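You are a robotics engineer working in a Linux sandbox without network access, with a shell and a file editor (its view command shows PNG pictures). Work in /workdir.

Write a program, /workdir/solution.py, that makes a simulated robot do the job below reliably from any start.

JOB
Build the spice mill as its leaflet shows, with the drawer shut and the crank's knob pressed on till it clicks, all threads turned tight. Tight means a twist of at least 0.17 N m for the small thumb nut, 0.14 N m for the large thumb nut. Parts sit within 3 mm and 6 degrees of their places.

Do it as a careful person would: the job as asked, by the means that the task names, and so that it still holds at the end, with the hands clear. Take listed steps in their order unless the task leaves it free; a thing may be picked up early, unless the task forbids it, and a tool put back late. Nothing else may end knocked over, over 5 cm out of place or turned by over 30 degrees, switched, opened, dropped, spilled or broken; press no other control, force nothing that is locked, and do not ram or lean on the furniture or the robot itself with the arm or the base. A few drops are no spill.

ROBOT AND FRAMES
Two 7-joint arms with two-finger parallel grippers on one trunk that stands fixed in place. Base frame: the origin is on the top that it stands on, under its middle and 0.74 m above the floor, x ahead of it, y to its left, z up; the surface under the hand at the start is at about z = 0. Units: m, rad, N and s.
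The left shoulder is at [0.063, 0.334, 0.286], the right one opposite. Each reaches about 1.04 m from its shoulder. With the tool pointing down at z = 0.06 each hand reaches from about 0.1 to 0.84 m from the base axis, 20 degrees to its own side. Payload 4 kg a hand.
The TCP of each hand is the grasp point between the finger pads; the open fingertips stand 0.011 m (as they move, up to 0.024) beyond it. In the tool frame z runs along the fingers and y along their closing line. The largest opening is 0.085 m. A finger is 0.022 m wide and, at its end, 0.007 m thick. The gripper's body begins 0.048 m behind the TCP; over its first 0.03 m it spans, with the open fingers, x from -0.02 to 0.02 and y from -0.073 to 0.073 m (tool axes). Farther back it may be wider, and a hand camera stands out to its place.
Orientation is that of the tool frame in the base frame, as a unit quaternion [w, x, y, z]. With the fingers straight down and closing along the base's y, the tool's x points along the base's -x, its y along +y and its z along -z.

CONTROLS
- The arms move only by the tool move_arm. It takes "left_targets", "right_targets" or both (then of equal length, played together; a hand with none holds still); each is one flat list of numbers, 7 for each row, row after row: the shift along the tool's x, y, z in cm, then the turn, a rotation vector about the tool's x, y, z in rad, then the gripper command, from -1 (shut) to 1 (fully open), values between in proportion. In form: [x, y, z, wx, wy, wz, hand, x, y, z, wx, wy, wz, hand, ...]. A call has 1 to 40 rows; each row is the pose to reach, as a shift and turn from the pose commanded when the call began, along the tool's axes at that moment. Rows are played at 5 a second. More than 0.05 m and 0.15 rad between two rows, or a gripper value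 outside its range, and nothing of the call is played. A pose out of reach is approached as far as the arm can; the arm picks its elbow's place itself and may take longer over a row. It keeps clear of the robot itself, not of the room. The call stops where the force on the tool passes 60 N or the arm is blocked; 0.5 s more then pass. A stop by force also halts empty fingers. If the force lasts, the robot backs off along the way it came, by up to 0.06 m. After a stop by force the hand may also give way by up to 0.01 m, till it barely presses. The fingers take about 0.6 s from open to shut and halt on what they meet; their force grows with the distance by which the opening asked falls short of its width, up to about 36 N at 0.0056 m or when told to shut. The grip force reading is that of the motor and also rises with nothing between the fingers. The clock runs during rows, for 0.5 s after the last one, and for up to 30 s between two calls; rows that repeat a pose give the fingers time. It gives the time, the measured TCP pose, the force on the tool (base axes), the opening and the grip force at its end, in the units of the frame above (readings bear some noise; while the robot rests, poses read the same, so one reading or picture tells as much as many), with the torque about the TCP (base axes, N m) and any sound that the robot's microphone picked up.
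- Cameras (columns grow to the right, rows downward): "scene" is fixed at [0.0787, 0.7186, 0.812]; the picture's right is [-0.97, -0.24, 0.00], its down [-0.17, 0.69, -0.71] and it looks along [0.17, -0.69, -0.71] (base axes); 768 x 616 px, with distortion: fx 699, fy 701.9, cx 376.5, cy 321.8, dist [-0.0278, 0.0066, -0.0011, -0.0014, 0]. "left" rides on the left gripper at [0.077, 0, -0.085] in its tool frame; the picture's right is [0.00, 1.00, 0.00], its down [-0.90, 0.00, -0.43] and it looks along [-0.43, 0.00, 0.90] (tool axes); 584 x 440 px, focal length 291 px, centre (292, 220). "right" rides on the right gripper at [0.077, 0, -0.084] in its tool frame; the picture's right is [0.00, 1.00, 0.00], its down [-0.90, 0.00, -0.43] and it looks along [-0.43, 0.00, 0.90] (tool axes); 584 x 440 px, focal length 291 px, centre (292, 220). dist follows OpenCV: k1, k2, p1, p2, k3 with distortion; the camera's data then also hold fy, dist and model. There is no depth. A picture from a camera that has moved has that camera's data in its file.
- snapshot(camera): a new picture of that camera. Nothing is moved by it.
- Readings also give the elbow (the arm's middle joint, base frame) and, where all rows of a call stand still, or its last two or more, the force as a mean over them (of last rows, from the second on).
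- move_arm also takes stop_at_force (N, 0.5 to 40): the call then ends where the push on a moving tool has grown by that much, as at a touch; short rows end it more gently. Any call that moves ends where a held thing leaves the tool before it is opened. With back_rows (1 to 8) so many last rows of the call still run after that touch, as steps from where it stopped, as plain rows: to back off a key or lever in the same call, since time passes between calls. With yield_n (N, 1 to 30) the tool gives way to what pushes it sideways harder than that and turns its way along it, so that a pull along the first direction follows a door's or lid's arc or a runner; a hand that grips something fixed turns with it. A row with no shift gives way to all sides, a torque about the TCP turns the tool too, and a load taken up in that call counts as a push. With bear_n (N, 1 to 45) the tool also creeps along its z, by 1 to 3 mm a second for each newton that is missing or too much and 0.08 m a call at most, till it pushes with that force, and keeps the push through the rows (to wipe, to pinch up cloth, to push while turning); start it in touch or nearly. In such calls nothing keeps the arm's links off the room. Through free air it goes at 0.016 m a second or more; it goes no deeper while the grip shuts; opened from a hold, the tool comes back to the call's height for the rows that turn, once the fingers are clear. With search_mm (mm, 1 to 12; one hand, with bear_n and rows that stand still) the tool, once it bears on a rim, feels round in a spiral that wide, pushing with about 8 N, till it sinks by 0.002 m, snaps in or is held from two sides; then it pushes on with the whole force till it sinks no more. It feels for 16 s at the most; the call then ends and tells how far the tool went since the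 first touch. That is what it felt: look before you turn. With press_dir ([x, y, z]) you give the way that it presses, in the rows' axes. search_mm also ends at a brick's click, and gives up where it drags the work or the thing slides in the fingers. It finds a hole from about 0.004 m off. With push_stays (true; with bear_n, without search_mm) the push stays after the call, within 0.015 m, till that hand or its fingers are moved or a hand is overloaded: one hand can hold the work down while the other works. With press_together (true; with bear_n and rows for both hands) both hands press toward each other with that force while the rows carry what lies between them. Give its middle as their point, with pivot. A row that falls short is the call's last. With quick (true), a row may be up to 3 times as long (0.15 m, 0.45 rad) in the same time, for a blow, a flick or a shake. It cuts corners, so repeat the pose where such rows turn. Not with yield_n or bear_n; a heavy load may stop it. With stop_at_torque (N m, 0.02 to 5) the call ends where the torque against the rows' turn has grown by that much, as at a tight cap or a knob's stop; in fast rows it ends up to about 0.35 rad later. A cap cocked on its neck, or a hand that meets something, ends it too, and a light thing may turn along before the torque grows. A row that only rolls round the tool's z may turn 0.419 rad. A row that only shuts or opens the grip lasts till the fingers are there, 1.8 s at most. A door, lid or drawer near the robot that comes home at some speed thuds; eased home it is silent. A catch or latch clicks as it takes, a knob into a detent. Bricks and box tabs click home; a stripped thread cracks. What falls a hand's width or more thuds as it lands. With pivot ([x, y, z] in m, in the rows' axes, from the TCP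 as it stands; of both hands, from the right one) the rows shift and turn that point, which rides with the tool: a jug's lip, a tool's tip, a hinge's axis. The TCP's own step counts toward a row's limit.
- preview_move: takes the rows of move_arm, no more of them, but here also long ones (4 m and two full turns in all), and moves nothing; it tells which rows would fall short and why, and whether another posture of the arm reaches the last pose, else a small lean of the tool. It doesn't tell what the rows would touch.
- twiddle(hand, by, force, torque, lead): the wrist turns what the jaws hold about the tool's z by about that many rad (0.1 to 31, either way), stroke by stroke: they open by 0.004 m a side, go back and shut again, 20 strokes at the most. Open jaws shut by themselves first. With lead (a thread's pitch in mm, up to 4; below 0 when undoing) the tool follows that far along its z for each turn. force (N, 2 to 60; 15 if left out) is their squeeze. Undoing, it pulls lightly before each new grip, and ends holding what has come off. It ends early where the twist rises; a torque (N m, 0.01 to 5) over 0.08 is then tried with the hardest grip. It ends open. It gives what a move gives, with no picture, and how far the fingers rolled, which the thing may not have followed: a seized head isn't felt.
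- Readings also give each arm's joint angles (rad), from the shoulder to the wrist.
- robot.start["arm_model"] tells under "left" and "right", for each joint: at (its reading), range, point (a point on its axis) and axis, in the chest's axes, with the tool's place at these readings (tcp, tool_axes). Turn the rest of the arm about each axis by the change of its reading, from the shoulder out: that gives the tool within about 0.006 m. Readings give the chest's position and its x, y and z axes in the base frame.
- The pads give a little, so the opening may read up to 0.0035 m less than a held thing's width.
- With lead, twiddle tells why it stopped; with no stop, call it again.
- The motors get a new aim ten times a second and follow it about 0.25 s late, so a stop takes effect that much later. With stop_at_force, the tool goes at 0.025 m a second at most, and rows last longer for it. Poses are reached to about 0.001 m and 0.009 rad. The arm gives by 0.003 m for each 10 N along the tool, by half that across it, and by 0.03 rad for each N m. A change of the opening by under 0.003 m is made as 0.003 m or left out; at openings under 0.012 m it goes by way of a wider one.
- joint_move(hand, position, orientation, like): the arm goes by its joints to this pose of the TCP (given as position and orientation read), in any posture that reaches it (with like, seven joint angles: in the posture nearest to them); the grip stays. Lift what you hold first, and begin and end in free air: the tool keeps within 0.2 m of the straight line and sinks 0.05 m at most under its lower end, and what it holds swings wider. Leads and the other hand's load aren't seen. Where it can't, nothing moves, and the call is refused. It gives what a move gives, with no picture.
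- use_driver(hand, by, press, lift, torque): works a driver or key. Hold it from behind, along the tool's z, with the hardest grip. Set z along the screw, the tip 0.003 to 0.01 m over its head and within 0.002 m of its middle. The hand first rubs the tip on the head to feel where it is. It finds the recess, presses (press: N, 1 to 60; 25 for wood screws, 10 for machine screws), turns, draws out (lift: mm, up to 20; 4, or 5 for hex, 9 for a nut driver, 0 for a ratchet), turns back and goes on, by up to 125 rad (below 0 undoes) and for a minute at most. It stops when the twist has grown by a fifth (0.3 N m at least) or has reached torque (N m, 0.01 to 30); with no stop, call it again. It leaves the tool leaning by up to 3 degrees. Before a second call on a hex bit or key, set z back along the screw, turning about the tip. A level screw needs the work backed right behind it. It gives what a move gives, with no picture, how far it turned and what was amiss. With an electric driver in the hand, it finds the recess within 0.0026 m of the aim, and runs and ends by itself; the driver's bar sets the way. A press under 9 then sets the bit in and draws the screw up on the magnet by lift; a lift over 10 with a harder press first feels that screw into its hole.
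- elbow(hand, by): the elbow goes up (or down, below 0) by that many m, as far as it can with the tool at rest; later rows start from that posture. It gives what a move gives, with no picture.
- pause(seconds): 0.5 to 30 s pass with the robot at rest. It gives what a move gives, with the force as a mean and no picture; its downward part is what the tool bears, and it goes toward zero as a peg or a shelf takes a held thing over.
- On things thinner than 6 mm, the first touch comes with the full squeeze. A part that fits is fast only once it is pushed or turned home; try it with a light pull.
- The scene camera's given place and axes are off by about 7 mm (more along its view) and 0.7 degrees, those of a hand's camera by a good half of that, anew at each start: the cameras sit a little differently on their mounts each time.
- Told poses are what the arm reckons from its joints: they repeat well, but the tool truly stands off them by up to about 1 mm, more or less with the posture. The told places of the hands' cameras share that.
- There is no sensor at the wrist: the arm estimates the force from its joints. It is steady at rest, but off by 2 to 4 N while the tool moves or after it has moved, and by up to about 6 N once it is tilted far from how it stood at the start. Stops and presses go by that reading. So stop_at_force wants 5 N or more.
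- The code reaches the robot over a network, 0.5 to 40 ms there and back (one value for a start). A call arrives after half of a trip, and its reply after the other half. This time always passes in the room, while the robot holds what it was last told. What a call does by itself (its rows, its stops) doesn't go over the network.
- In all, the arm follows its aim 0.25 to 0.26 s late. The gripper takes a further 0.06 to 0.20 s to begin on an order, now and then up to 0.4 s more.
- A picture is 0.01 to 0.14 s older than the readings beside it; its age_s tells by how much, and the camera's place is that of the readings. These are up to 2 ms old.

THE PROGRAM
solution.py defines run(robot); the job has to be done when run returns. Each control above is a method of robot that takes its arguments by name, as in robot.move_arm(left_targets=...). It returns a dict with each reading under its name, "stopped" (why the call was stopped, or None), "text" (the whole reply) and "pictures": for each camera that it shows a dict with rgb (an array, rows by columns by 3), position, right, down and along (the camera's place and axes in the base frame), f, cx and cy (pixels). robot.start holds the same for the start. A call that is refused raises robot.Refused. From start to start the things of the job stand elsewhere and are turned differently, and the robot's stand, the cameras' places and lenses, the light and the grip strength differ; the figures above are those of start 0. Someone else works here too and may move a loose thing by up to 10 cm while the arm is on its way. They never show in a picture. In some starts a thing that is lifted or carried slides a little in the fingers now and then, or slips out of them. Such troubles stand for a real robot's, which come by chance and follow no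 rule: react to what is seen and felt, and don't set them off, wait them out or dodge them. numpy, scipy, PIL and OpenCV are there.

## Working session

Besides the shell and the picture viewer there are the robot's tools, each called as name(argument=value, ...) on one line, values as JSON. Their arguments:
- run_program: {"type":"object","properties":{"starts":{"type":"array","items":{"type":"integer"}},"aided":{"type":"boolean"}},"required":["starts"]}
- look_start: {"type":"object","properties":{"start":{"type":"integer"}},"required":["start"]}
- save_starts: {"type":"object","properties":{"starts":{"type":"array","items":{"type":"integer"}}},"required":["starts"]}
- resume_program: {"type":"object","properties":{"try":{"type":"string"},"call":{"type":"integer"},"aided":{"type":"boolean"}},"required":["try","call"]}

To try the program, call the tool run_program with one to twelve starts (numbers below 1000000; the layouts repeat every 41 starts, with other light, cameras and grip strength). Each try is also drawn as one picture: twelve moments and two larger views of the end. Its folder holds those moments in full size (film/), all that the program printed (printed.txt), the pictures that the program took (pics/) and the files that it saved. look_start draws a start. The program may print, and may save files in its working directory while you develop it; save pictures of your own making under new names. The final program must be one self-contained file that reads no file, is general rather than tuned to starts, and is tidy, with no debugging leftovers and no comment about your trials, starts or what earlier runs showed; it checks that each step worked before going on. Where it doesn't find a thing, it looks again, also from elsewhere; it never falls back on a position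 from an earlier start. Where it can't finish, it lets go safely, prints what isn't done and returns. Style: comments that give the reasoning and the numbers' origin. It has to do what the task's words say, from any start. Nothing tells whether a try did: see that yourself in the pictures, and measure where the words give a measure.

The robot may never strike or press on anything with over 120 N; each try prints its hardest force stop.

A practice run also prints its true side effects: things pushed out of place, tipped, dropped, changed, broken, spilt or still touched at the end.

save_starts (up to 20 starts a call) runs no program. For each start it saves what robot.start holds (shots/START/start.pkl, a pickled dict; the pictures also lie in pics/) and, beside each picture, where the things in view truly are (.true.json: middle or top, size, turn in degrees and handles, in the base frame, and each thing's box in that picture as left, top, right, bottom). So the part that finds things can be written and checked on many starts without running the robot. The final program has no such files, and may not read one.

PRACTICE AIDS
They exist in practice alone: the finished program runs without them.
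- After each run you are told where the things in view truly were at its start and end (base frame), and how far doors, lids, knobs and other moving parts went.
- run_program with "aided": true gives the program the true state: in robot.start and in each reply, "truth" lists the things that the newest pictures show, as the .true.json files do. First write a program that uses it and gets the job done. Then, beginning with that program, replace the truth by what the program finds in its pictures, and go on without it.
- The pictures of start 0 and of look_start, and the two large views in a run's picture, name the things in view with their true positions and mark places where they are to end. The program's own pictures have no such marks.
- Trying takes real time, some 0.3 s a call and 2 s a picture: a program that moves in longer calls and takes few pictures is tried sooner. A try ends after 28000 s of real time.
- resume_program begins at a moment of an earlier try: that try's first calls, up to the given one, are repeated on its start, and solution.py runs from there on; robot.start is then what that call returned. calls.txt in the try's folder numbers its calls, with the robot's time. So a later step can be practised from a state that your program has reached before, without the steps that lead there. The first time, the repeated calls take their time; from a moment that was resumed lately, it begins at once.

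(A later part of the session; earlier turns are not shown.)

```bash
cd /workdir && for s in 38 16 37 31; do echo == $s; grep -B11 -A1 -E "MISHAP Mishap: the jaws" runs/031_start$s/log.txt | sed -E 's/ q\[.*\]//; s/\{.hand.*\}//' | cut -c1-170; done
```

```text
== 38
along_seat pillar q 0.71 off [0.0, -0.6, -0.9] yaw -0.000 
==== 5 place pillar call 241 t 604
  242 t607.4 move_arm  [377.1, -584.2, 290.5] yaw -0.010 lean 0.002 n12 err [0.9, -0.1, 0.5] 0.007 F[2.2, -1.3, 0.2] g29.5  
MOVE pillar ASIDE cost 7.30 hold 40.7 from [624.5, -288.5, 26.0] yaw 1.569 lean 0.250 to [259.7, -643.7, 26.0] yaw 0.522 lean 0.250
  243 t615.9 joint_move  [450.0, -288.2, 289.8] yaw 1.571 lean 0.004 F[0.8, 0.3, -1.7] g29.5  
  244 t619.0 move_arm  [624.7, -287.8, 85.7] yaw 1.570 lean 0.247 n13 err [0.2, 0.7, -0.3] 0.004 F[1.1, -0.1, -1.1] g46.8  
  245 PIC
refit pillar q 0.41 moved [7.1, 8.4, 0.0] 0.062 
  246 t620.0 move_arm  [631.9, -281.4, 86.3] yaw 1.627 lean 0.245 n2 err [0.1, -0.3, 0.3] 0.007 F[1.2, 1.9, -1.2] g46.8  
  247 t623.5 move_arm {'stop_at_force': 10} [631.5, -281.6, 26.3] yaw 1.624 lean 0.245 n15 err [-0.3, -0.5, 0.3] 0.009 F[1.3, 0.4, -0.6] g46.8  
  248 t625.1 move_arm  [631.6, -281.7, 26.8] yaw 1.631 lean 0.245 n1 err [-0.2, -0.6, 0.8] 0.005 F[1.2, -0.3, -0.8] g0.0  
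MISHAP Mishap: the jaws did not close on the part as they should
  249 t626.7 move_arm  [631.8, -281.2, 26.5] yaw 1.629 lean 0.248 n1 err [0.0, -0.1, 0.5] 0.003 F[1.5, 0.2, -1.9] g46.5  
== 16
==== 8 place washer call 304 t 799
  305 t802.1 move_arm  [396.6, -207.7, 290.2] yaw 3.136 lean -0.006 n11 err [0.3, -0.2, 0.2] 0.009 F[-0.3, 0.7, 1.6] g85.3  
LAY washer 1.57
MOVE washer ASIDE cost 2.48 hold 22.0 from [311.2, 159.8, 27.4] yaw 1.571 lean -0.650 to [353.8, 5.1, 24.8] yaw 2.618 lean 0.921
  306 t810.6 joint_move  [311.0, 159.8, 290.2] yaw 1.568 lean 0.004 F[0.6, -0.2, 0.4] g85.3  
  307 t813.7 move_arm  [311.4, 160.5, 87.1] yaw 1.579 lean -0.652 n13 err [0.2, 0.7, -0.3] 0.009 F[1.1, 0.0, 3.0] g34.0  
  308 PIC
refit washer q 0.91 moved [-0.2, 0.0, 0.0] 0.019 
  309 t814.8 move_arm  [311.2, 159.5, 87.6] yaw 1.570 lean -0.651 n2 err [0.2, -0.3, 0.2] 0.003 F[0.3, 0.2, 2.7] g34.0  
  310 t818.3 move_arm {'stop_at_force': 10} [310.6, 160.1, 27.2] yaw 1.570 lean -0.651 n15 err [-0.4, 0.3, -0.2] 0.003 F[1.7, 1.0, 3.2] g34.0  
  311 t819.4 move_arm  [310.4, 160.0, 27.1] yaw 1.562 lean -0.651 n1 err [-0.6, 0.2, -0.3] 0.009 F[1.6, 1.2, 2.9] g0.0  
MISHAP Mishap: the jaws did not close on the part as they should
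  312 t820.5 move_arm  [310.4, 160.0, 27.1] yaw 1.562 lean -0.651 n1 err [-0.6, 0.2, -0.3] 0.009 F[1.7, 1.3, 2.9] g34.0  
--
==== 14 place collar call 456 t 1489
  457 t1491.0 move_arm  [395.1, -208.6, 289.4] yaw 1.569 lean 0.000 n5 err [-0.9, -0.5, -0.6] 0.006 F[-0.3, -1.2, 0.5] g39.2  
LAY collar 1.57
MOVE collar ASIDE cost 2.10 hold 26.0 from [245.3, -226.5, 26.1] yaw -1.571 lean -0.800 to [233.3, -37.7, 26.3] yaw -0.524 lean 0.771
  458 t1501.2 joint_move  [280.1, -226.1, 289.9] yaw -1.571 lean -0.003 F[1.0, 0.9, -0.1] g39.2  
  459 t1504.7 move_arm  [245.5, -226.4, 85.9] yaw -1.570 lean -0.796 n15 err [0.2, 0.1, -0.2] 0.005 F[-2.9, -1.7, -0.9] g39.2  
  460 PIC
refit collar q 0.77 moved [0.9, -0.3, 0.0] 0.014 
  461 t1505.8 move_arm  [245.5, -226.4, 85.9] yaw -1.569 lean -0.801 n2 err [-0.7, 0.4, -0.2] 0.003 F[-2.6, -2.1, -1.4] g39.2  
  462 t1509.3 move_arm {'stop_at_force': 10} [245.8, -226.7, 26.5] yaw -1.569 lean -0.803 n15 err [-0.4, 0.1, 0.4] 0.005 F[-1.7, -1.6, -0.2] g39.2  
  463 t1510.6 move_arm  [245.7, -226.9, 26.4] yaw -1.569 lean -0.803 n1 err [-0.5, -0.1, 0.3] 0.005 F[-1.5, -1.3, -0.5] g0.0  
MISHAP Mishap: the jaws did not close on the part as they should
  464 t1511.8 move_arm  [245.7, -226.9, 26.4] yaw -1.569 lean -0.803 n1 err [-0.5, -0.1, 0.3] 0.005 F[-1.4, -1.2, -0.5] g38.1  
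== 37
==== 14 place collar call 544 t 1552
  545 t1561.8 move_arm  [424.9, -98.8, 289.6] yaw -3.140 lean 0.000 n4 err [0.0, 0.2, -0.4] 0.004 F[0.0, -1.3, 0.1] g85.1  
LAY collar 1.57
MOVE collar ASIDE cost 1.43 hold 26.0 from [188.2, 91.1, 26.1] yaw -0.000 lean 0.800 to [403.1, 143.2, 26.3] yaw -0.000 lean -0.771
  546 t1570.8 joint_move  [280.2, 91.0, 289.5] yaw 0.002 lean 0.002 F[-0.1, -1.7, -1.2] g85.1  
  547 t1574.5 move_arm  [188.2, 91.6, 86.1] yaw 0.003 lean 0.797 n16 err [-0.0, 0.5, -0.0] 0.004 F[-2.2, 0.9, -0.1] g38.4  
  548 PIC
refit collar q 0.65 moved [-0.9, 0.7, 0.0] 0.006 
  549 t1575.5 move_arm  [187.4, 91.8, 85.9] yaw -0.007 lean 0.804 n2 err [0.0, -0.0, -0.2] 0.008 F[-2.7, 0.6, -0.3] g38.4  
  550 t1579.0 move_arm {'stop_at_force': 10} [187.4, 91.6, 26.4] yaw -0.008 lean 0.806 n15 err [0.0, -0.2, 0.3] 0.010 F[-2.5, 0.6, 0.7] g38.4  
  551 t1580.2 move_arm  [187.3, 91.6, 26.3] yaw -0.008 lean 0.806 n1 err [-0.1, -0.2, 0.2] 0.010 F[-2.8, 0.5, 1.1] g0.0  
MISHAP Mishap: the jaws did not close on the part as they should
  552 t1581.3 move_arm  [187.3, 91.6, 26.3] yaw -0.008 lean 0.806 n1 err [-0.1, -0.2, 0.2] 0.010 F[-2.8, 0.5, 1.0] g38.1  
== 31
  106 PIC
refit copper bush q 0.85 moved [0.9, 0.3, 0.0] 0.024 
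  107 t289.5 move_arm  [280.3, 13.1, 290.1] yaw -1.633 lean -0.006 n14 err [0.3, -0.1, 0.1] 0.008 F[2.1, -2.0, -1.8] g29.7  
MOVE copper bush seat cost 1.19 hold 18.0 from [230.0, 139.9, 28.3] yaw -0.785 lean 0.450 to [349.4, -60.1, 108.6] yaw -0.703 lean 0.450
  108 t292.6 joint_move  [280.0, 140.0, 289.7] yaw -0.789 lean 0.000 F[2.1, -2.6, 0.1] g29.7  
  109 t295.6 move_arm  [230.6, 139.9, 88.0] yaw -0.784 lean 0.447 n12 err [0.6, 0.0, -0.3] 0.006 F[0.3, -0.1, 1.3] g29.7  
  110 PIC
refit copper bush q 0.86 moved [0.2, -0.5, 0.0] 0.022 
  111 t296.6 move_arm  [230.4, 139.8, 88.5] yaw -0.786 lean 0.452 n2 err [0.2, 0.5, 0.2] 0.002 F[2.6, -1.1, -1.5] g29.7  
  112 t300.1 move_arm {'stop_at_force': 10} [230.0, 139.5, 28.9] yaw -0.786 lean 0.452 n15 err [-0.2, 0.2, 0.6] 0.002 F[1.4, -0.6, -1.1] g29.7  
  113 t301.2 move_arm  [230.0, 139.4, 28.8] yaw -0.786 lean 0.452 n1 err [-0.2, 0.1, 0.5] 0.002 F[1.5, -0.6, -1.2] g0.0  
MISHAP Mishap: the jaws did not close on the part as they should
  114 t302.3 move_arm  [230.0, 139.4, 28.8] yaw -0.786 lean 0.452 n1 err [-0.2, 0.1, 0.5] 0.002 F[1.5, -0.7, -1.3] g30.0  
```

```bash
cd /workdir && n=$(grep -n "place hopper" runs/031_start7/log.txt | head -1| cut -d: -f1); m=$(grep -n "place washer" runs/031_start7/log.txt | head -1| cut -d: -f1); sed -n "$n,${m}p" runs/031_start7/log.txt | sed -E 's/ q\[[^]]*\]//; s/\{.hand.*\}//; s/\|\|.*//' | cut -c1-175
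```

```text
==== 7 place hopper call 241 t 651
  242 t654.5 move_arm  [401.3, -307.6, 290.2] yaw 3.090 lean 0.004 n12 err [-0.1, -0.3, 0.2] 0.005 F[0.3, -0.6, -2.1] g70.0  
MOVE hopper seat cost 1.31 hold 80.0 from [459.6, -55.4, 44.7] yaw -0.408 lean -0.650 to [397.6, -307.2, 147.2] yaw 3.140 lean -0.650
  243 t662.0 joint_move  [449.7, -54.8, 290.1] yaw -0.407 lean -0.002 F[0.5, -0.7, 0.5] g70.0  
  244 t665.1 move_arm  [458.9, -55.8, 104.7] yaw -0.412 lean -0.646 n13 err [-0.7, -0.4, 0.0] 0.005 F[0.3, 0.6, 0.2] g85.2  
  245 PIC
refit hopper q 0.80 moved [1.1, 0.3, 0.0] 0.002 
  246 t666.2 move_arm  [461.2, -55.5, 104.7] yaw -0.402 lean -0.653 n2 err [0.5, -0.4, 0.0] 0.005 F[0.6, 0.5, -0.2] g85.2  
  247 t669.8 move_arm {'stop_at_force': 10} [461.8, -55.4, 44.1] yaw -0.403 lean -0.653 n15 err [1.1, -0.3, -0.6] 0.006 F[-0.8, 0.9, 0.0] g85.2  
  248 t671.2 move_arm  [461.7, -55.2, 44.3] yaw -0.402 lean -0.653 n1 err [1.0, -0.1, -0.4] 0.005 F[-1.0, 0.6, 0.4] g79.6  
  249 t672.2 move_arm  [461.4, -56.1, 64.4] yaw -0.403 lean -0.651 n2 err [0.7, -1.0, -0.3] 0.004 F[-1.1, 1.7, -4.9] g79.6  
  250 t678.1 move_arm  [401.4, -283.7, 295.1] yaw -2.895 lean -0.650 n27 err [-1.0, 0.7, 0.4] 0.003 F[-1.8, -2.3, -5.8] g79.6  
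  251 t679.5 move_arm  [396.9, -306.2, 295.3] yaw 3.136 lean -0.649 n4 err [-0.7, 1.0, 0.6] 0.004 F[-0.4, -0.6, -4.4] g79.6  
  252 t680.4 move_arm  [396.3, -307.5, 258.6] yaw -3.137 lean -0.654 n2 err [-0.4, -0.2, -0.4] 0.005 F[-2.0, -1.2, -4.4] g79.6  
  253 PIC
take_aim shift [0, 0, 0] slid [1.1, 0.0, 0.4] turn [-0.002, -0.003, -0.004] 
  254 t685.4 move_arm {'stop_at_force': 7} [397.1, -307.6, 177.8] yaw -3.137 lean -0.656 n40 err [0.4, -0.3, 31.0] 0.004 F[-2.5, -2.6, -4.1] g79.6  TOUCH stopped in row 21 
  255 t686.5 move_arm  [396.4, -307.5, 181.8] yaw -3.137 lean -0.654 n3 err [-0.3, -0.2, -0.0] 0.005 F[-3.2, -2.5, -6.7] g79.6  
  256 t688.1 move_arm {'stop_at_force': 7} [396.6, -307.4, 177.8] yaw -3.139 lean -0.656 n26 err [-0.1, -0.1, 31.5] 0.004 F[-2.2, -2.0, -4.5] g79.6  TOUCH stopped in row 5 (
  257 t689.3 move_arm  [396.5, -308.2, 181.7] yaw -3.138 lean -0.649 n3 err [-0.2, 0.3, -0.1] 0.006 F[-2.2, -1.8, -5.8] g79.6  
  258 t691.1 move_arm {'stop_at_force': 7} [396.2, -308.3, 177.8] yaw -3.139 lean -0.649 n26 err [-0.5, 0.2, 31.5] 0.005 F[-2.1, -1.9, -4.4] g79.6  TOUCH stopped in row 6 (
  259 t692.2 move_arm  [398.3, -306.3, 181.3] yaw -3.138 lean -0.649 n3 err [0.6, 0.4, -0.5] 0.006 F[-2.7, -2.0, -5.7] g79.6  
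  260 t693.9 move_arm {'stop_at_force': 7} [398.3, -306.3, 177.6] yaw -3.137 lean -0.649 n26 err [0.6, 0.4, 31.3] 0.005 F[-0.8, -1.3, -3.1] g79.6  TOUCH stopped in row 6 (
  261 t695.0 move_arm  [395.5, -307.0, 181.3] yaw 3.136 lean -0.654 n3 err [-0.1, -0.3, -0.3] 0.008 F[-1.3, -2.5, -5.2] g79.6  
  262 t696.7 move_arm {'stop_at_force': 7} [395.4, -306.8, 177.8] yaw 3.138 lean -0.654 n26 err [-0.2, -0.1, 31.5] 0.005 F[-1.0, -1.8, -3.7] g79.6  TOUCH stopped in row 6 (
  263 t697.9 move_arm  [396.6, -307.1, 181.6] yaw -3.126 lean -0.654 n3 err [-0.1, 0.2, -0.2] 0.003 F[-2.7, -1.7, -6.2] g79.6  
  264 t699.7 move_arm {'stop_at_force': 7} [397.5, -307.5, 177.7] yaw -3.126 lean -0.654 n26 err [0.8, -0.2, 31.4] 0.001 F[-1.5, -1.8, -5.9] g79.6  TOUCH stopped in row 6 (
  265 t700.8 move_arm  [396.0, -307.1, 181.7] yaw 3.129 lean -0.656 n3 err [-0.7, 0.3, -0.0] 0.005 F[-1.6, -2.5, -6.6] g79.6  
  266 t702.5 move_arm {'stop_at_force': 7} [395.8, -307.1, 177.7] yaw 3.129 lean -0.654 n26 err [-0.9, 0.3, 31.4] 0.002 F[-1.0, -1.5, -5.8] g79.6  TOUCH stopped in row 6 (
  267 t703.7 move_arm  [398.2, -309.1, 181.4] yaw -3.140 lean -0.654 n3 err [0.6, -0.0, -0.3] 0.001 F[-1.4, -1.2, -6.5] g79.6  
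  268 t705.5 move_arm {'stop_at_force': 7} [397.6, -309.0, 177.5] yaw -3.140 lean -0.654 n26 err [-0.0, 0.1, 31.2] 0.001 F[-1.2, -1.5, -6.0] g79.6  TOUCH stopped in row 6 (
  269 t706.7 move_arm  [399.0, -308.0, 181.3] yaw -3.140 lean -0.654 n3 err [0.3, -0.6, -0.2] 0.001 F[-1.1, -1.6, -7.1] g79.6  
  270 t708.5 move_arm {'stop_at_force': 7} [399.0, -308.5, 177.7] yaw -3.140 lean -0.654 n26 err [0.3, -1.1, 31.4] 0.001 F[-0.4, -0.9, -6.2] g79.6  TOUCH stopped in row 6 (
  271 t709.7 move_arm  [397.4, -304.7, 181.7] yaw -3.140 lean -0.654 n3 err [-0.3, 0.9, -0.0] 0.001 F[-0.6, -2.4, -6.6] g79.6  
  272 t711.3 move_arm {'stop_at_force': 7} [398.0, -304.7, 177.5] yaw -3.140 lean -0.654 n26 err [0.3, 0.9, 31.2] 0.001 F[-1.3, -1.7, -5.4] g79.6  TOUCH stopped in row 5 (
  273 t712.5 move_arm  [395.7, -306.0, 181.2] yaw -3.140 lean -0.654 n3 err [-0.0, -0.4, -0.3] 0.001 F[-1.5, -2.1, -5.9] g79.6  
  274 t714.2 move_arm {'stop_at_force': 7} [395.7, -305.6, 177.6] yaw -3.140 lean -0.654 n26 err [-0.0, -0.0, 31.3] 0.001 F[-2.3, -2.5, -4.4] g79.6  TOUCH stopped in row 6 (
  275 t715.3 move_arm  [395.0, -306.9, 182.1] yaw 3.142 lean -0.647 n3 err [0.3, 0.4, 0.5] 0.007 F[-1.7, -2.4, -6.1] g79.6  
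  276 t717.1 move_arm {'stop_at_force': 7} [394.9, -307.7, 177.8] yaw -3.139 lean -0.647 n26 err [0.2, -0.4, 31.5] 0.006 F[-0.6, -2.0, -3.8] g79.6  TOUCH stopped in row 6 (
  277 t718.2 move_arm  [395.8, -308.7, 181.6] yaw 3.141 lean -0.656 n3 err [0.2, 0.3, -0.2] 0.004 F[-0.6, -1.9, -6.3] g79.6  
  278 t719.9 move_arm {'stop_at_force': 7} [395.1, -308.7, 177.7] yaw 3.141 lean -0.656 n26 err [-0.5, 0.3, 31.4] 0.004 F[-0.8, -2.3, -4.2] g79.6  TOUCH stopped in row 6 (
  279 t721.1 move_arm  [397.1, -306.9, 181.8] yaw -3.108 lean -0.654 n3 err [0.4, 0.4, 0.1] 0.004 F[-1.0, -2.8, -5.2] g79.6  
  280 t722.9 move_arm {'stop_at_force': 7} [397.2, -307.4, 176.9] yaw -3.104 lean -0.653 n26 err [0.5, -0.1, 30.6] 0.009 F[-0.9, -3.2, -3.9] g79.6  TOUCH stopped in row 7 (
  281 t724.1 move_arm  [396.9, -307.8, 181.2] yaw 3.114 lean -0.652 n3 err [0.2, -0.4, 0.3] 0.004 F[-2.0, -2.5, -6.0] g79.6  
  282 t725.9 move_arm {'stop_at_force': 7} [396.0, -307.2, 177.5] yaw 3.116 lean -0.652 n26 err [-0.7, 0.2, 31.2] 0.003 F[-0.1, -3.6, -3.6] g79.6  TOUCH stopped in row 6 (
  283 t727.0 move_arm  [397.0, -311.0, 181.4] yaw 3.139 lean -0.652 n3 err [0.3, -0.5, -0.1] 0.005 F[-0.7, -2.2, -4.8] g79.6  
  284 t728.7 move_arm {'stop_at_force': 7} [396.8, -310.4, 177.5] yaw 3.139 lean -0.652 n26 err [0.1, 0.1, 31.2] 0.005 F[-0.8, -2.3, -3.4] g79.6  TOUCH stopped in row 6 (
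  285 t729.9 move_arm  [399.2, -309.8, 181.7] yaw 3.139 lean -0.652 n3 err [0.3, -0.2, 0.2] 0.005 F[-3.0, -3.5, -5.2] g79.6  
  286 t731.8 move_arm {'stop_at_force': 7} [398.7, -309.5, 177.5] yaw 3.139 lean -0.652 n26 err [-0.2, 0.1, 31.2] 0.005 F[-2.9, -3.0, -4.8] g79.6  TOUCH stopped in row 7 (
  287 t732.9 move_arm  [399.9, -307.3, 181.7] yaw -3.136 lean -0.652 n3 err [0.0, 0.0, 0.2] 0.004 F[-2.7, -4.0, -4.9] g79.6  
  288 t734.9 move_arm {'stop_at_force': 7} [400.2, -307.8, 176.6] yaw -3.137 lean -0.655 n26 err [0.3, -0.5, 30.3] 0.011 F[-3.6, -3.0, -3.9] g79.6  TOUCH stopped in row 7 (
  289 t736.0 move_arm  [399.9, -304.4, 180.8] yaw -3.136 lean -0.654 n3 err [0.9, 0.7, 0.2] 0.011 F[-2.4, -3.4, -6.3] g79.6  
  290 t737.8 move_arm {'stop_at_force': 7} [399.4, -304.8, 177.6] yaw -3.137 lean -0.652 n26 err [0.4, 0.3, 31.3] 0.006 F[-1.3, -3.7, -3.2] g79.6  TOUCH stopped in row 6 (
  291 t739.0 move_arm  [397.0, -303.7, 181.5] yaw -3.136 lean -0.654 n3 err [0.3, 0.4, -0.1] 0.007 F[-1.0, -4.4, -6.7] g79.6  
  292 t740.6 move_arm {'stop_at_force': 7} [396.1, -304.1, 177.5] yaw -3.136 lean -0.654 n26 err [-0.6, 0.0, 31.2] 0.004 F[-1.9, -2.9, -5.5] g79.6  TOUCH stopped in row 5 (
  293 t741.8 move_arm  [394.9, -305.0, 181.6] yaw 3.139 lean -0.654 n3 err [0.5, 0.1, 0.1] 0.005 F[-2.0, -2.8, -6.5] g79.6  
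  294 t743.4 move_arm {'stop_at_force': 7} [394.7, -304.7, 177.4] yaw 3.139 lean -0.654 n26 err [0.3, 0.4, 31.1] 0.005 F[-3.0, -3.3, -5.5] g79.6  TOUCH stopped in row 6 (
  295 t744.6 move_arm  [393.7, -307.4, 181.6] yaw 3.139 lean -0.654 n3 err [0.2, -0.1, 0.2] 0.005 F[-2.9, -2.3, -5.5] g79.6  
  296 t746.4 move_arm {'stop_at_force': 7} [393.2, -307.6, 177.6] yaw 3.138 lean -0.654 n26 err [-0.3, -0.3, 31.3] 0.007 F[-2.3, -2.1, -4.7] g79.6  TOUCH stopped in row 7 (
  297 t747.6 move_arm  [395.4, -309.4, 181.1] yaw -3.136 lean -0.654 n3 err [1.0, 0.2, -0.5] 0.004 F[-1.9, -2.2, -7.1] g79.6  
  298 t749.5 move_arm {'stop_at_force': 7} [394.9, -310.0, 177.5] yaw -3.136 lean -0.654 n26 err [0.5, -0.4, 31.2] 0.004 F[-1.9, -2.0, -6.4] g79.6  TOUCH stopped in row 7 (
  299 t751.8 move_arm  [397.2, -307.4, 259.0] yaw -3.136 lean -0.654 n9 err [0.5, -0.1, -0.0] 0.004 F[-0.9, -1.6, -6.6] g79.6  
MISHAP Mishap: the hopper stays caught
  300 t756.6 move_arm  [444.8, -77.9, 294.3] yaw -0.660 lean -0.648 n21 err [-0.4, 0.4, -0.4] 0.003 F[0.9, -0.1, -5.6] g79.6  
  301 t758.1 move_arm  [459.9, -55.6, 244.4] yaw -0.405 lean -0.653 n5 err [0.3, -0.2, -0.3] 0.006 F[0.4, -0.5, -2.8] g79.6  
  302 t759.9 move_arm  [459.4, -55.3, 74.2] yaw -0.408 lean -0.651 n6 err [-1.1, 0.4, -0.1] 0.004 F[0.0, 0.7, -2.3] g79.6  
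  303 t762.8 move_arm {'stop_at_force': 8} [460.2, -54.2, 47.6] yaw -0.408 lean -0.652 n9 err [-0.3, 1.5, 3.3] 0.004 F[-1.0, 0.7, -0.6] g79.6  TOUCH stopped in row 9 (
  304 t764.9 move_arm {'bear_n': 5, 'press_dir': [0.61, 0.0, 0.8]} [459.9, -54.2, 47.5] yaw -0.408 lean -0.652 n8 err [-0.3, 0.0, -0.1] 0.000 F[-1.7, 0.9, 2.8] g79.6   
let_go [66.3, 252.2, 3.2] yaw 1.161 up [0.002, 0.002, 1.0]
  305 t765.9 move_arm  [459.8, -54.4, 46.4] yaw -0.408 lean -0.657 n1 err [-0.1, -0.2, -1.1] 0.009 F[-1.4, -0.1, 2.1] g85.2  
  306 t766.8 move_arm  [459.2, -54.1, 66.7] yaw -0.407 lean -0.654 n2 err [-0.7, 0.1, -0.8] 0.009 F[0.0, 0.2, -0.6] g85.2  
  307 t767.8 move_arm  [460.6, -54.7, 97.3] yaw -0.406 lean -0.647 n2 err [0.7, -0.5, -0.2] 0.005 F[-0.1, -0.1, -0.4] g85.2  
  308 PIC
refit hopper q 0.54 moved [-2.2, 2.2, 0.0] 0.001 
  309 t770.9 move_arm  [449.9, -54.5, 289.9] yaw -0.405 lean -0.004 n12 err [-0.1, 0.2, -0.1] 0.005 F[-1.4, -0.9, -1.5] g85.2  
MOVE hopper seat cost 1.64 hold 80.0 from [460.1, -54.3, 44.1] yaw 2.735 lean -0.450 to [394.8, -307.2, 146.6] yaw 3.140 lean -0.450
  310 t780.9 joint_move  [449.8, -54.2, 290.2] yaw 2.739 lean -0.000 F[-2.5, -2.0, 0.0] g85.2  
  311 t783.8 move_arm  [460.1, -55.3, 103.8] yaw 2.727 lean -0.449 n12 err [0.0, -1.0, -0.3] 0.008 F[-1.5, -1.6, -1.5] g85.2  
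  312 PIC
refit hopper q 0.55 moved [0.4, -1.3, 0.0] 0.006 
  313 t784.9 move_arm  [460.5, -55.6, 104.1] yaw 2.727 lean -0.449 n2 err [0.1, 0.0, -0.0] 0.004 F[-1.3, -1.7, -1.2] g85.2  
  314 t788.5 move_arm {'stop_at_force': 10} [460.9, -55.3, 43.8] yaw 2.727 lean -0.449 n15 err [0.5, 0.3, -0.3] 0.004 F[-2.3, -2.4, 0.5] g85.2  
  315 t789.9 move_arm  [461.1, -55.4, 44.1] yaw 2.734 lean -0.454 n1 err [0.7, 0.2, -0.0] 0.007 F[-2.6, -2.9, -0.5] g79.6  
  316 t790.9 move_arm  [460.1, -55.2, 64.5] yaw 2.736 lean -0.454 n2 err [-0.3, 0.4, 0.4] 0.009 F[-1.9, -3.1, -5.9] g79.6  
  317 t794.6 move_arm  [393.4, -306.6, 293.9] yaw 3.138 lean -0.450 n16 err [-1.4, 0.6, -0.2] 0.002 F[-1.7, -2.8, -3.2] g79.6  
  318 t795.6 move_arm  [395.6, -308.1, 258.3] yaw 3.138 lean -0.448 n2 err [0.2, -0.8, -0.5] 0.010 F[-3.2, -3.6, -2.8] g79.6  
  319 PIC
take_aim shift [0, 0, 0] slid [-0.4, 0.0, 0.0] turn [-0.001, -0.004, -0.006] 
  320 t801.2 move_arm {'stop_at_force': 7} [395.3, -307.4, 174.4] yaw 3.137 lean -0.450 n40 err [-0.1, -0.1, 27.8] 0.009 F[-0.7, -3.5, -1.3] g79.6  TOUCH stopped in row 24 
  321 t802.3 move_arm  [396.1, -306.8, 178.3] yaw -3.137 lean -0.450 n3 err [0.7, 0.5, -0.1] 0.004 F[-1.2, -4.4, -4.5] g79.6  
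  322 t804.3 move_arm {'stop_at_force': 7} [395.8, -306.9, 174.5] yaw -3.136 lean -0.452 n25 err [0.4, 0.4, 28.4] 0.003 F[-1.0, -3.2, -3.6] g79.6  TOUCH stopped in row 7 (
  323 t805.5 move_arm  [395.7, -307.1, 178.8] yaw -3.136 lean -0.452 n3 err [0.3, -1.0, 0.3] 0.003 F[-1.3, -2.7, -5.5] g79.6  
  324 t807.7 move_arm {'stop_at_force': 7} [395.5, -306.4, 174.4] yaw -3.136 lean -0.452 n26 err [0.1, -0.3, 28.3] 0.003 F[-1.8, -3.0, -5.0] g79.6  TOUCH stopped in row 8 (
  325 t808.8 move_arm  [394.8, -308.1, 178.2] yaw -3.135 lean -0.460 n3 err [0.5, -0.2, -0.2] 0.008 F[-2.2, -1.7, -5.6] g79.6  
  326 t810.7 move_arm {'stop_at_force': 7} [394.4, -308.1, 174.5] yaw -3.135 lean -0.460 n25 err [0.1, -0.2, 28.4] 0.007 F[-1.7, -2.0, -3.8] g79.6  TOUCH stopped in row 7 (
  327 t811.9 move_arm  [396.0, -307.7, 178.4] yaw -3.136 lean -0.452 n3 err [-0.4, 0.2, -0.1] 0.003 F[-1.6, -0.8, -5.8] g79.6  
  328 t813.9 move_arm {'stop_at_force': 7} [395.9, -307.5, 174.5] yaw -3.136 lean -0.454 n25 err [-0.5, 0.4, 28.4] 0.003 F[-1.0, -1.9, -4.4] g79.6  TOUCH stopped in row 7 (
  329 t815.0 move_arm  [396.0, -307.7, 179.0] yaw -3.128 lean -0.450 n3 err [0.6, -0.4, 0.5] 0.006 F[-0.4, -2.1, -6.2] g79.6  
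  330 t817.1 move_arm {'stop_at_force': 7} [395.2, -308.4, 174.3] yaw -3.128 lean -0.452 n26 err [-0.2, -1.1, 28.2] 0.005 F[-0.3, -1.6, -4.5] g79.6  TOUCH stopped in row 7 (
  331 t818.2 move_arm  [395.7, -306.8, 178.6] yaw 3.138 lean -0.458 n3 err [0.3, 0.5, 0.3] 0.009 F[-0.4, -2.2, -4.6] g79.6  
  332 t820.5 move_arm {'stop_at_force': 7} [395.7, -306.5, 174.4] yaw 3.133 lean -0.452 n25 err [0.3, 0.8, 28.3] 0.003 F[-0.7, -2.3, -3.7] g79.6  TOUCH stopped in row 9 (
  333 t821.7 move_arm  [394.7, -305.9, 178.6] yaw -3.139 lean -0.458 n3 err [0.3, -0.4, 0.2] 0.006 F[-1.1, -3.1, -4.3] g79.6  
  334 t823.9 move_arm {'stop_at_force': 7} [394.5, -305.7, 174.5] yaw -3.137 lean -0.458 n25 err [0.1, -0.2, 28.4] 0.005 F[-1.8, -2.9, -3.2] g79.6  TOUCH stopped in row 8 (
  335 t825.0 move_arm  [394.0, -307.3, 178.5] yaw -3.138 lean -0.450 n3 err [0.6, -0.1, -0.0] 0.004 F[-1.7, -3.2, -4.3] g79.6  
  336 t827.1 move_arm {'stop_at_force': 7} [393.9, -307.0, 174.2] yaw -3.138 lean -0.450 n25 err [0.5, 0.2, 28.1] 0.004 F[-1.0, -3.3, -2.7] g79.6  TOUCH stopped in row 8 (
  337 t828.2 move_arm  [394.4, -309.5, 178.6] yaw -3.137 lean -0.456 n3 err [0.1, -0.5, 0.4] 0.005 F[-1.0, -2.6, -5.5] g79.6  
  338 t830.5 move_arm {'stop_at_force': 7} [393.9, -309.6, 174.5] yaw -3.136 lean -0.456 n25 err [-0.4, -0.6, 28.4] 0.003 F[-2.3, -2.3, -5.1] g79.6  TOUCH stopped in row 8 (
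  339 t831.6 move_arm  [396.4, -308.6, 177.9] yaw -3.136 lean -0.456 n3 err [0.1, 0.4, -0.6] 0.003 F[-2.6, -1.6, -5.7] g79.6  
  340 t833.5 move_arm {'stop_at_force': 7} [396.6, -308.7, 174.4] yaw -3.136 lean -0.456 n25 err [0.3, 0.3, 28.3] 0.003 F[-1.6, -1.7, -4.3] g79.6  TOUCH stopped in row 7 (
  341 t834.6 move_arm  [397.5, -307.4, 178.7] yaw 3.139 lean -0.452 n3 err [0.1, -0.1, 0.3] 0.009 F[-2.0, -2.7, -6.5] g79.6  
  342 t836.8 move_arm {'stop_at_force': 7} [397.5, -307.0, 174.4] yaw 3.139 lean -0.452 n26 err [0.1, 0.3, 28.3] 0.007 F[-1.1, -1.3, -4.4] g79.6  TOUCH stopped in row 8 (
  343 t837.9 move_arm  [396.2, -306.0, 178.3] yaw -3.136 lean -0.452 n3 err [-0.2, -0.4, -0.1] 0.003 F[-0.5, -2.2, -5.1] g79.6  
  344 t839.9 move_arm {'stop_at_force': 7} [396.1, -306.1, 174.2] yaw -3.136 lean -0.452 n25 err [-0.3, -0.5, 28.1] 0.003 F[-0.2, -1.8, -3.4] g79.6  TOUCH stopped in row 7 (
  345 t841.0 move_arm  [396.1, -306.8, 178.4] yaw -3.108 lean -0.458 n3 err [0.7, 0.5, 0.2] 0.006 F[-0.7, -2.8, -4.4] g79.6  
  346 t843.2 move_arm {'stop_at_force': 7} [395.6, -307.0, 174.1] yaw -3.110 lean -0.456 n25 err [0.2, 0.3, 28.0] 0.003 F[-1.1, -1.8, -3.5] g79.6  TOUCH stopped in row 8 (
  347 t844.4 move_arm  [395.6, -306.9, 178.5] yaw 3.121 lean -0.450 n3 err [0.2, 0.4, 0.4] 0.009 F[-2.4, -2.9, -3.5] g79.6  
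  348 t846.6 move_arm {'stop_at_force': 7} [395.7, -307.6, 174.6] yaw 3.120 lean -0.448 n25 err [0.3, -0.3, 28.5] 0.007 F[-1.2, -2.5, -3.0] g79.6  TOUCH stopped in row 8 (
  349 t847.8 move_arm  [395.2, -303.9, 177.9] yaw -3.139 lean -0.462 n3 err [-0.2, 0.2, -0.7] 0.010 F[-2.2, -3.7, -4.8] g79.6  
  350 t849.8 move_arm {'stop_at_force': 7} [395.2, -303.9, 174.3] yaw -3.138 lean -0.460 n25 err [-0.2, 0.2, 28.2] 0.006 F[-2.1, -3.2, -4.0] g79.6  TOUCH stopped in row 7 (
  351 t850.9 move_arm  [393.0, -305.2, 178.5] yaw -3.138 lean -0.448 n3 err [-0.1, -0.2, 0.2] 0.006 F[-2.7, -2.4, -5.3] g79.6  
  352 t853.1 move_arm {'stop_at_force': 7} [393.0, -304.5, 174.1] yaw -3.135 lean -0.448 n25 err [-0.1, 0.5, 28.0] 0.006 F[-3.3, -3.7, -4.0] g79.6  TOUCH stopped in row 8 (
  353 t854.3 move_arm  [392.4, -307.8, 178.2] yaw 3.137 lean -0.458 n3 err [0.2, -0.5, 0.1] 0.009 F[-3.4, -2.6, -5.0] g79.6  
  354 t856.5 move_arm {'stop_at_force': 7} [392.3, -307.6, 173.9] yaw 3.138 lean -0.460 n25 err [0.1, -0.3, 27.8] 0.010 F[-1.5, -3.8, -3.9] g79.6  TOUCH stopped in row 9 (
  355 t857.7 move_arm  [393.5, -309.6, 177.9] yaw -3.138 lean -0.452 n3 err [0.4, -0.1, -0.0] 0.003 F[-2.9, -3.2, -5.0] g79.6  
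  356 t859.8 move_arm {'stop_at_force': 7} [392.6, -309.6, 174.2] yaw -3.136 lean -0.452 n25 err [-0.5, -0.1, 28.1] 0.003 F[-2.5, -3.3, -4.5] g79.6  TOUCH stopped in row 8 (
  357 t860.9 move_arm  [396.1, -310.9, 178.0] yaw -3.138 lean -0.452 n3 err [0.7, -0.4, -0.2] 0.003 F[-3.9, -2.7, -4.9] g79.6  
  358 t862.9 move_arm {'stop_at_force': 7} [395.8, -311.0, 174.4] yaw -3.138 lean -0.452 n25 err [0.4, -0.5, 28.3] 0.002 F[-3.5, -2.8, -3.3] g79.6  TOUCH stopped in row 7 (
  359 t864.0 move_arm  [397.6, -309.4, 178.6] yaw -3.136 lean -0.452 n3 err [-0.0, 0.2, 0.2] 0.003 F[-3.2, -3.9, -5.0] g79.6  
  360 t866.0 move_arm {'stop_at_force': 7} [397.6, -309.2, 174.2] yaw -3.136 lean -0.452 n25 err [-0.0, 0.4, 28.1] 0.003 F[-2.2, -4.2, -3.5] g79.6  TOUCH stopped in row 7 (
  361 t867.2 move_arm  [398.2, -307.2, 177.9] yaw -3.136 lean -0.452 n3 err [-0.4, 0.1, -0.3] 0.003 F[-2.3, -3.9, -5.5] g79.6  
  362 t869.2 move_arm {'stop_at_force': 7} [397.9, -307.1, 174.1] yaw -3.138 lean -0.452 n25 err [-0.7, 0.2, 28.0] 0.002 F[-1.4, -2.9, -4.0] g79.6  TOUCH stopped in row 7 (
  363 t870.4 move_arm  [398.3, -304.9, 178.5] yaw -3.136 lean -0.452 n3 err [0.7, 0.1, 0.4] 0.003 F[-1.5, -2.3, -6.2] g79.6  
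  364 t872.6 move_arm {'stop_at_force': 7} [398.0, -304.9, 174.1] yaw -3.138 lean -0.452 n25 err [0.4, 0.1, 28.0] 0.002 F[-1.8, -1.5, -4.5] g79.6  TOUCH stopped in row 8 (
  365 t875.0 move_arm  [396.3, -307.7, 259.1] yaw -3.137 lean -0.462 n9 err [0.9, -0.4, 0.3] 0.010 F[-2.2, -2.9, -6.0] g79.6  
MISHAP Mishap: the hopper stays caught
  366 t877.7 move_arm  [461.5, -54.1, 243.7] yaw 2.737 lean -0.443 n11 err [1.4, 0.2, -0.4] 0.008 F[-1.4, -4.1, -4.3] g79.6  
  367 t879.5 move_arm  [459.4, -54.8, 73.9] yaw 2.740 lean -0.458 n6 err [-1.1, -0.2, -0.2] 0.005 F[-2.0, -1.9, -4.4] g79.6  
  368 t881.8 move_arm {'stop_at_force': 8} [459.2, -55.0, 44.0] yaw 2.738 lean -0.459 n9 err [-1.3, -0.4, -0.1] 0.006 F[-1.6, -1.3, -2.5] g79.6  
let_go [63.2, 252.7, -0.1] yaw 1.164 up [0.006, -0.002, 1.0]
  369 t882.8 move_arm  [459.4, -54.9, 44.5] yaw 2.740 lean -0.458 n1 err [-1.1, -0.3, 0.4] 0.005 F[-2.1, -1.5, 0.0] g85.2  
  370 t883.7 move_arm  [459.7, -54.7, 64.7] yaw 2.740 lean -0.458 n2 err [-0.8, -0.1, 0.6] 0.005 F[-3.2, -1.3, -2.2] g85.2  
  371 t884.6 move_arm  [460.5, -54.2, 94.3] yaw 2.739 lean -0.451 n2 err [-0.0, 0.4, 0.2] 0.004 F[-2.9, -1.0, -1.5] g85.2  
  372 PIC
refit hopper q 0.55 moved [-0.9, -1.3, 0.0] 0.0 
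  373 t887.6 move_arm  [450.0, -54.4, 290.0] yaw 2.731 lean -0.002 n11 err [0.0, -0.2, 0.0] 0.009 F[-0.9, -0.5, -1.3] g85.2  
MOVE hopper seat cost 1.31 hold 80.0 from [456.8, -54.0, 44.7] yaw -0.607 lean -0.650 to [397.6, -307.8, 147.2] yaw 2.940 lean -0.650
  374 t897.1 joint_move  [450.1, -54.2, 289.8] yaw -0.611 lean -0.001 F[-0.9, -0.1, -1.9] g85.2  
  375 t900.3 move_arm  [456.0, -53.7, 104.8] yaw -0.603 lean -0.651 n13 err [-0.8, 0.3, 0.1] 0.005 F[1.0, 1.7, -0.8] g85.2  
  376 PIC
refit hopper q 0.54 moved [-1.6, 1.5, 0.0] 0.003 
  377 t901.3 move_arm  [455.6, -52.9, 104.9] yaw -0.611 lean -0.651 n2 err [0.4, -0.3, 0.2] 0.002 F[0.7, 1.8, -1.0] g85.2  
  378 t904.9 move_arm {'stop_at_force': 10} [455.7, -52.9, 44.3] yaw -0.611 lean -0.651 n15 err [0.5, -0.3, -0.4] 0.002 F[1.4, 2.2, 0.0] g85.2  
  379 t906.0 move_arm  [455.4, -52.6, 44.3] yaw -0.611 lean -0.647 n1 err [0.2, -0.0, -0.4] 0.003 F[0.2, 1.5, 0.2] g79.2  
  380 t907.0 move_arm  [455.3, -53.3, 64.3] yaw -0.611 lean -0.645 n2 err [0.1, -0.7, -0.4] 0.005 F[-0.2, 2.0, -4.6] g79.2  
  381 t910.6 move_arm  [430.9, -145.9, 294.7] yaw -1.603 lean -0.649 n27 err [28.6, 138.8, 0.0] 1.492 F[-1.0, -1.6, -1.6] g21.2 thud stopped in row 16 (right hand): the held t
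MISHAP Slip: stopped in row 16 (right hand): the held thing left the tool; the commanded pose is now the measured one
  382 t912.2 move_arm  [430.6, -145.8, 294.8] yaw -1.601 lean -0.648 n1 err [-0.3, 0.1, 0.1] 0.004 F[-1.1, -1.5, -1.5] g84.8  
  383 t914.4 move_arm  [431.0, -146.3, 289.9] yaw -1.600 lean 0.000 n8 err [0.4, -0.5, -0.1] 0.001 F[-0.4, -0.9, -1.2] g84.8  
HUNT hopper [431.0, -148.6, 250.4] yaw 0.169 up [-0.004, 0.002, 1.0]
  384 t915.1 move_arm  [430.9, -146.3, 289.6] yaw -1.600 lean -0.003 n1 err [0.3, -0.5, -0.4] 0.003 F[-0.4, -1.0, -1.1] g84.8  
  385 t916.5 joint_move  [433.2, -68.2, 300.0] yaw -1.602 lean -0.003 F[-0.1, -0.3, -1.6] g84.8  
  386 PIC
  387 t917.3 move_arm  [433.1, -68.7, 300.2] yaw -1.602 lean -0.003 n1 err [-0.1, -0.5, 0.2] 0.000 F[-0.2, -0.4, -1.6] g84.8  
  388 t921.9 joint_move  [489.9, -151.7, 299.3] yaw 3.108 lean -0.002 F[-1.5, -1.1, -1.4] g84.8  
  389 PIC
search hopper floor 0.000 q 0.85 [455.3, -152.2, 0.0] yaw 0.265 up [0.0, 0.0, 1.0] (3.9s)
search hopper floor 0.066 q 0.00 None 
MOVE hopper seat cost 1.22 hold 80.0 from [455.1, -149.3, 44.7] yaw -1.506 lean -0.650 to [397.6, -307.8, 147.2] yaw 2.940 lean -0.650
  390 t931.7 joint_move  [450.0, -149.7, 290.0] yaw -1.510 lean 0.000 F[1.1, -0.4, -1.4] g84.8  
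  391 t934.9 move_arm  [455.1, -149.2, 104.9] yaw -1.505 lean -0.648 n13 err [-0.0, 0.1, 0.2] 0.003 F[-0.7, -2.1, -1.3] g84.8  
  392 PIC
refit hopper q 0.70 moved [-0.0, 0.8, 0.0] 0.002 
  393 t936.0 move_arm  [454.6, -148.1, 104.8] yaw -1.505 lean -0.648 n2 err [-0.5, 0.5, 0.1] 0.003 F[-0.4, -2.1, -1.7] g84.8  
  394 t939.6 move_arm {'stop_at_force': 10} [455.2, -148.7, 44.5] yaw -1.505 lean -0.648 n15 err [0.1, -0.1, -0.2] 0.003 F[1.4, -0.8, -1.3] g84.8  
  395 t941.0 move_arm  [455.2, -148.3, 44.7] yaw -1.506 lean -0.652 n1 err [0.1, 0.3, 0.0] 0.006 F[0.8, -0.6, -2.1] g78.4  
  396 t942.0 move_arm  [455.0, -148.7, 65.1] yaw -1.506 lean -0.651 n2 err [-0.1, -0.1, 0.4] 0.007 F[0.0, -0.5, -5.2] g78.4  
  397 t947.3 move_arm  [397.2, -307.6, 293.9] yaw 2.947 lean -0.642 n24 err [-0.4, 0.2, -0.8] 0.011 F[-2.8, -4.5, -5.9] g78.4  
  398 t948.3 move_arm  [397.3, -308.4, 259.3] yaw 2.933 lean -0.655 n2 err [-0.4, -0.3, -0.1] 0.007 F[-0.4, -2.8, -5.0] g78.4  
  399 PIC
take_aim shift [0, 0, 0] slid [-0.3, -0.0, -0.6] turn [-0.005, -0.0, 0.002] 
  400 t954.1 move_arm {'stop_at_force': 7} [397.0, -307.9, 173.7] yaw 2.935 lean -0.655 n40 err [-0.8, 0.1, 25.9] 0.005 F[-2.9, -2.4, -5.9] g78.4  TOUCH stopped in row 26 
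  401 t955.3 move_arm  [398.1, -308.0, 179.0] yaw 2.933 lean -0.653 n3 err [0.3, -0.0, 0.1] 0.005 F[-1.8, -3.8, -6.7] g78.4  
  402 t959.1 move_arm {'stop_at_force': 7} [398.1, -307.9, 162.8] yaw 2.942 lean -0.649 n25 err [0.3, 0.1, 15.5] 0.006 F[-3.4, -3.0, -4.0] g78.4  TOUCH stopped in row 16 
  403 t963.6 move_arm {'bear_n': 9, 'press_dir': [0.6, 0.01, 0.8], 'search_mm': 2} [397.4, -307.9, 146.8] yaw 2.946 lean -0.651 n8 err [-0.7, 0.0, -16.0] 0.008 F[-2.0, -4.3, -
  404 t964.4 move_arm {'stop_at_force': 7} [397.5, -308.1, 147.3] yaw 2.939 lean -0.641 n1 err [0.1, -0.0, 0.0] 0.011 F[-1.5, -4.6, -4.0] g78.4  
let_go [0.1, -0.1, 102.0] yaw -1.570 up [-0.011, 0.0, 1.0]
  405 t965.3 move_arm  [397.4, -307.9, 147.4] yaw 2.938 lean -0.641 n1 err [-0.0, 0.2, 0.1] 0.011 F[-1.9, -4.6, -1.9] g85.2  
  406 t966.3 move_arm  [397.4, -307.9, 167.7] yaw 2.938 lean -0.639 n2 err [-0.0, 0.2, 0.4] 0.013 F[-2.2, -3.5, -2.9] g85.2  
  407 t967.2 move_arm  [397.9, -308.2, 197.5] yaw 2.937 lean -0.658 n2 err [0.5, -0.1, 0.2] 0.007 F[-2.3, -1.9, -3.2] g85.2  
  408 PIC
along_seat hopper q 0.69 off [-0.6, 0.3, -1.3] yaw -0.005 
==== 8 place washer call 408 t 967
```

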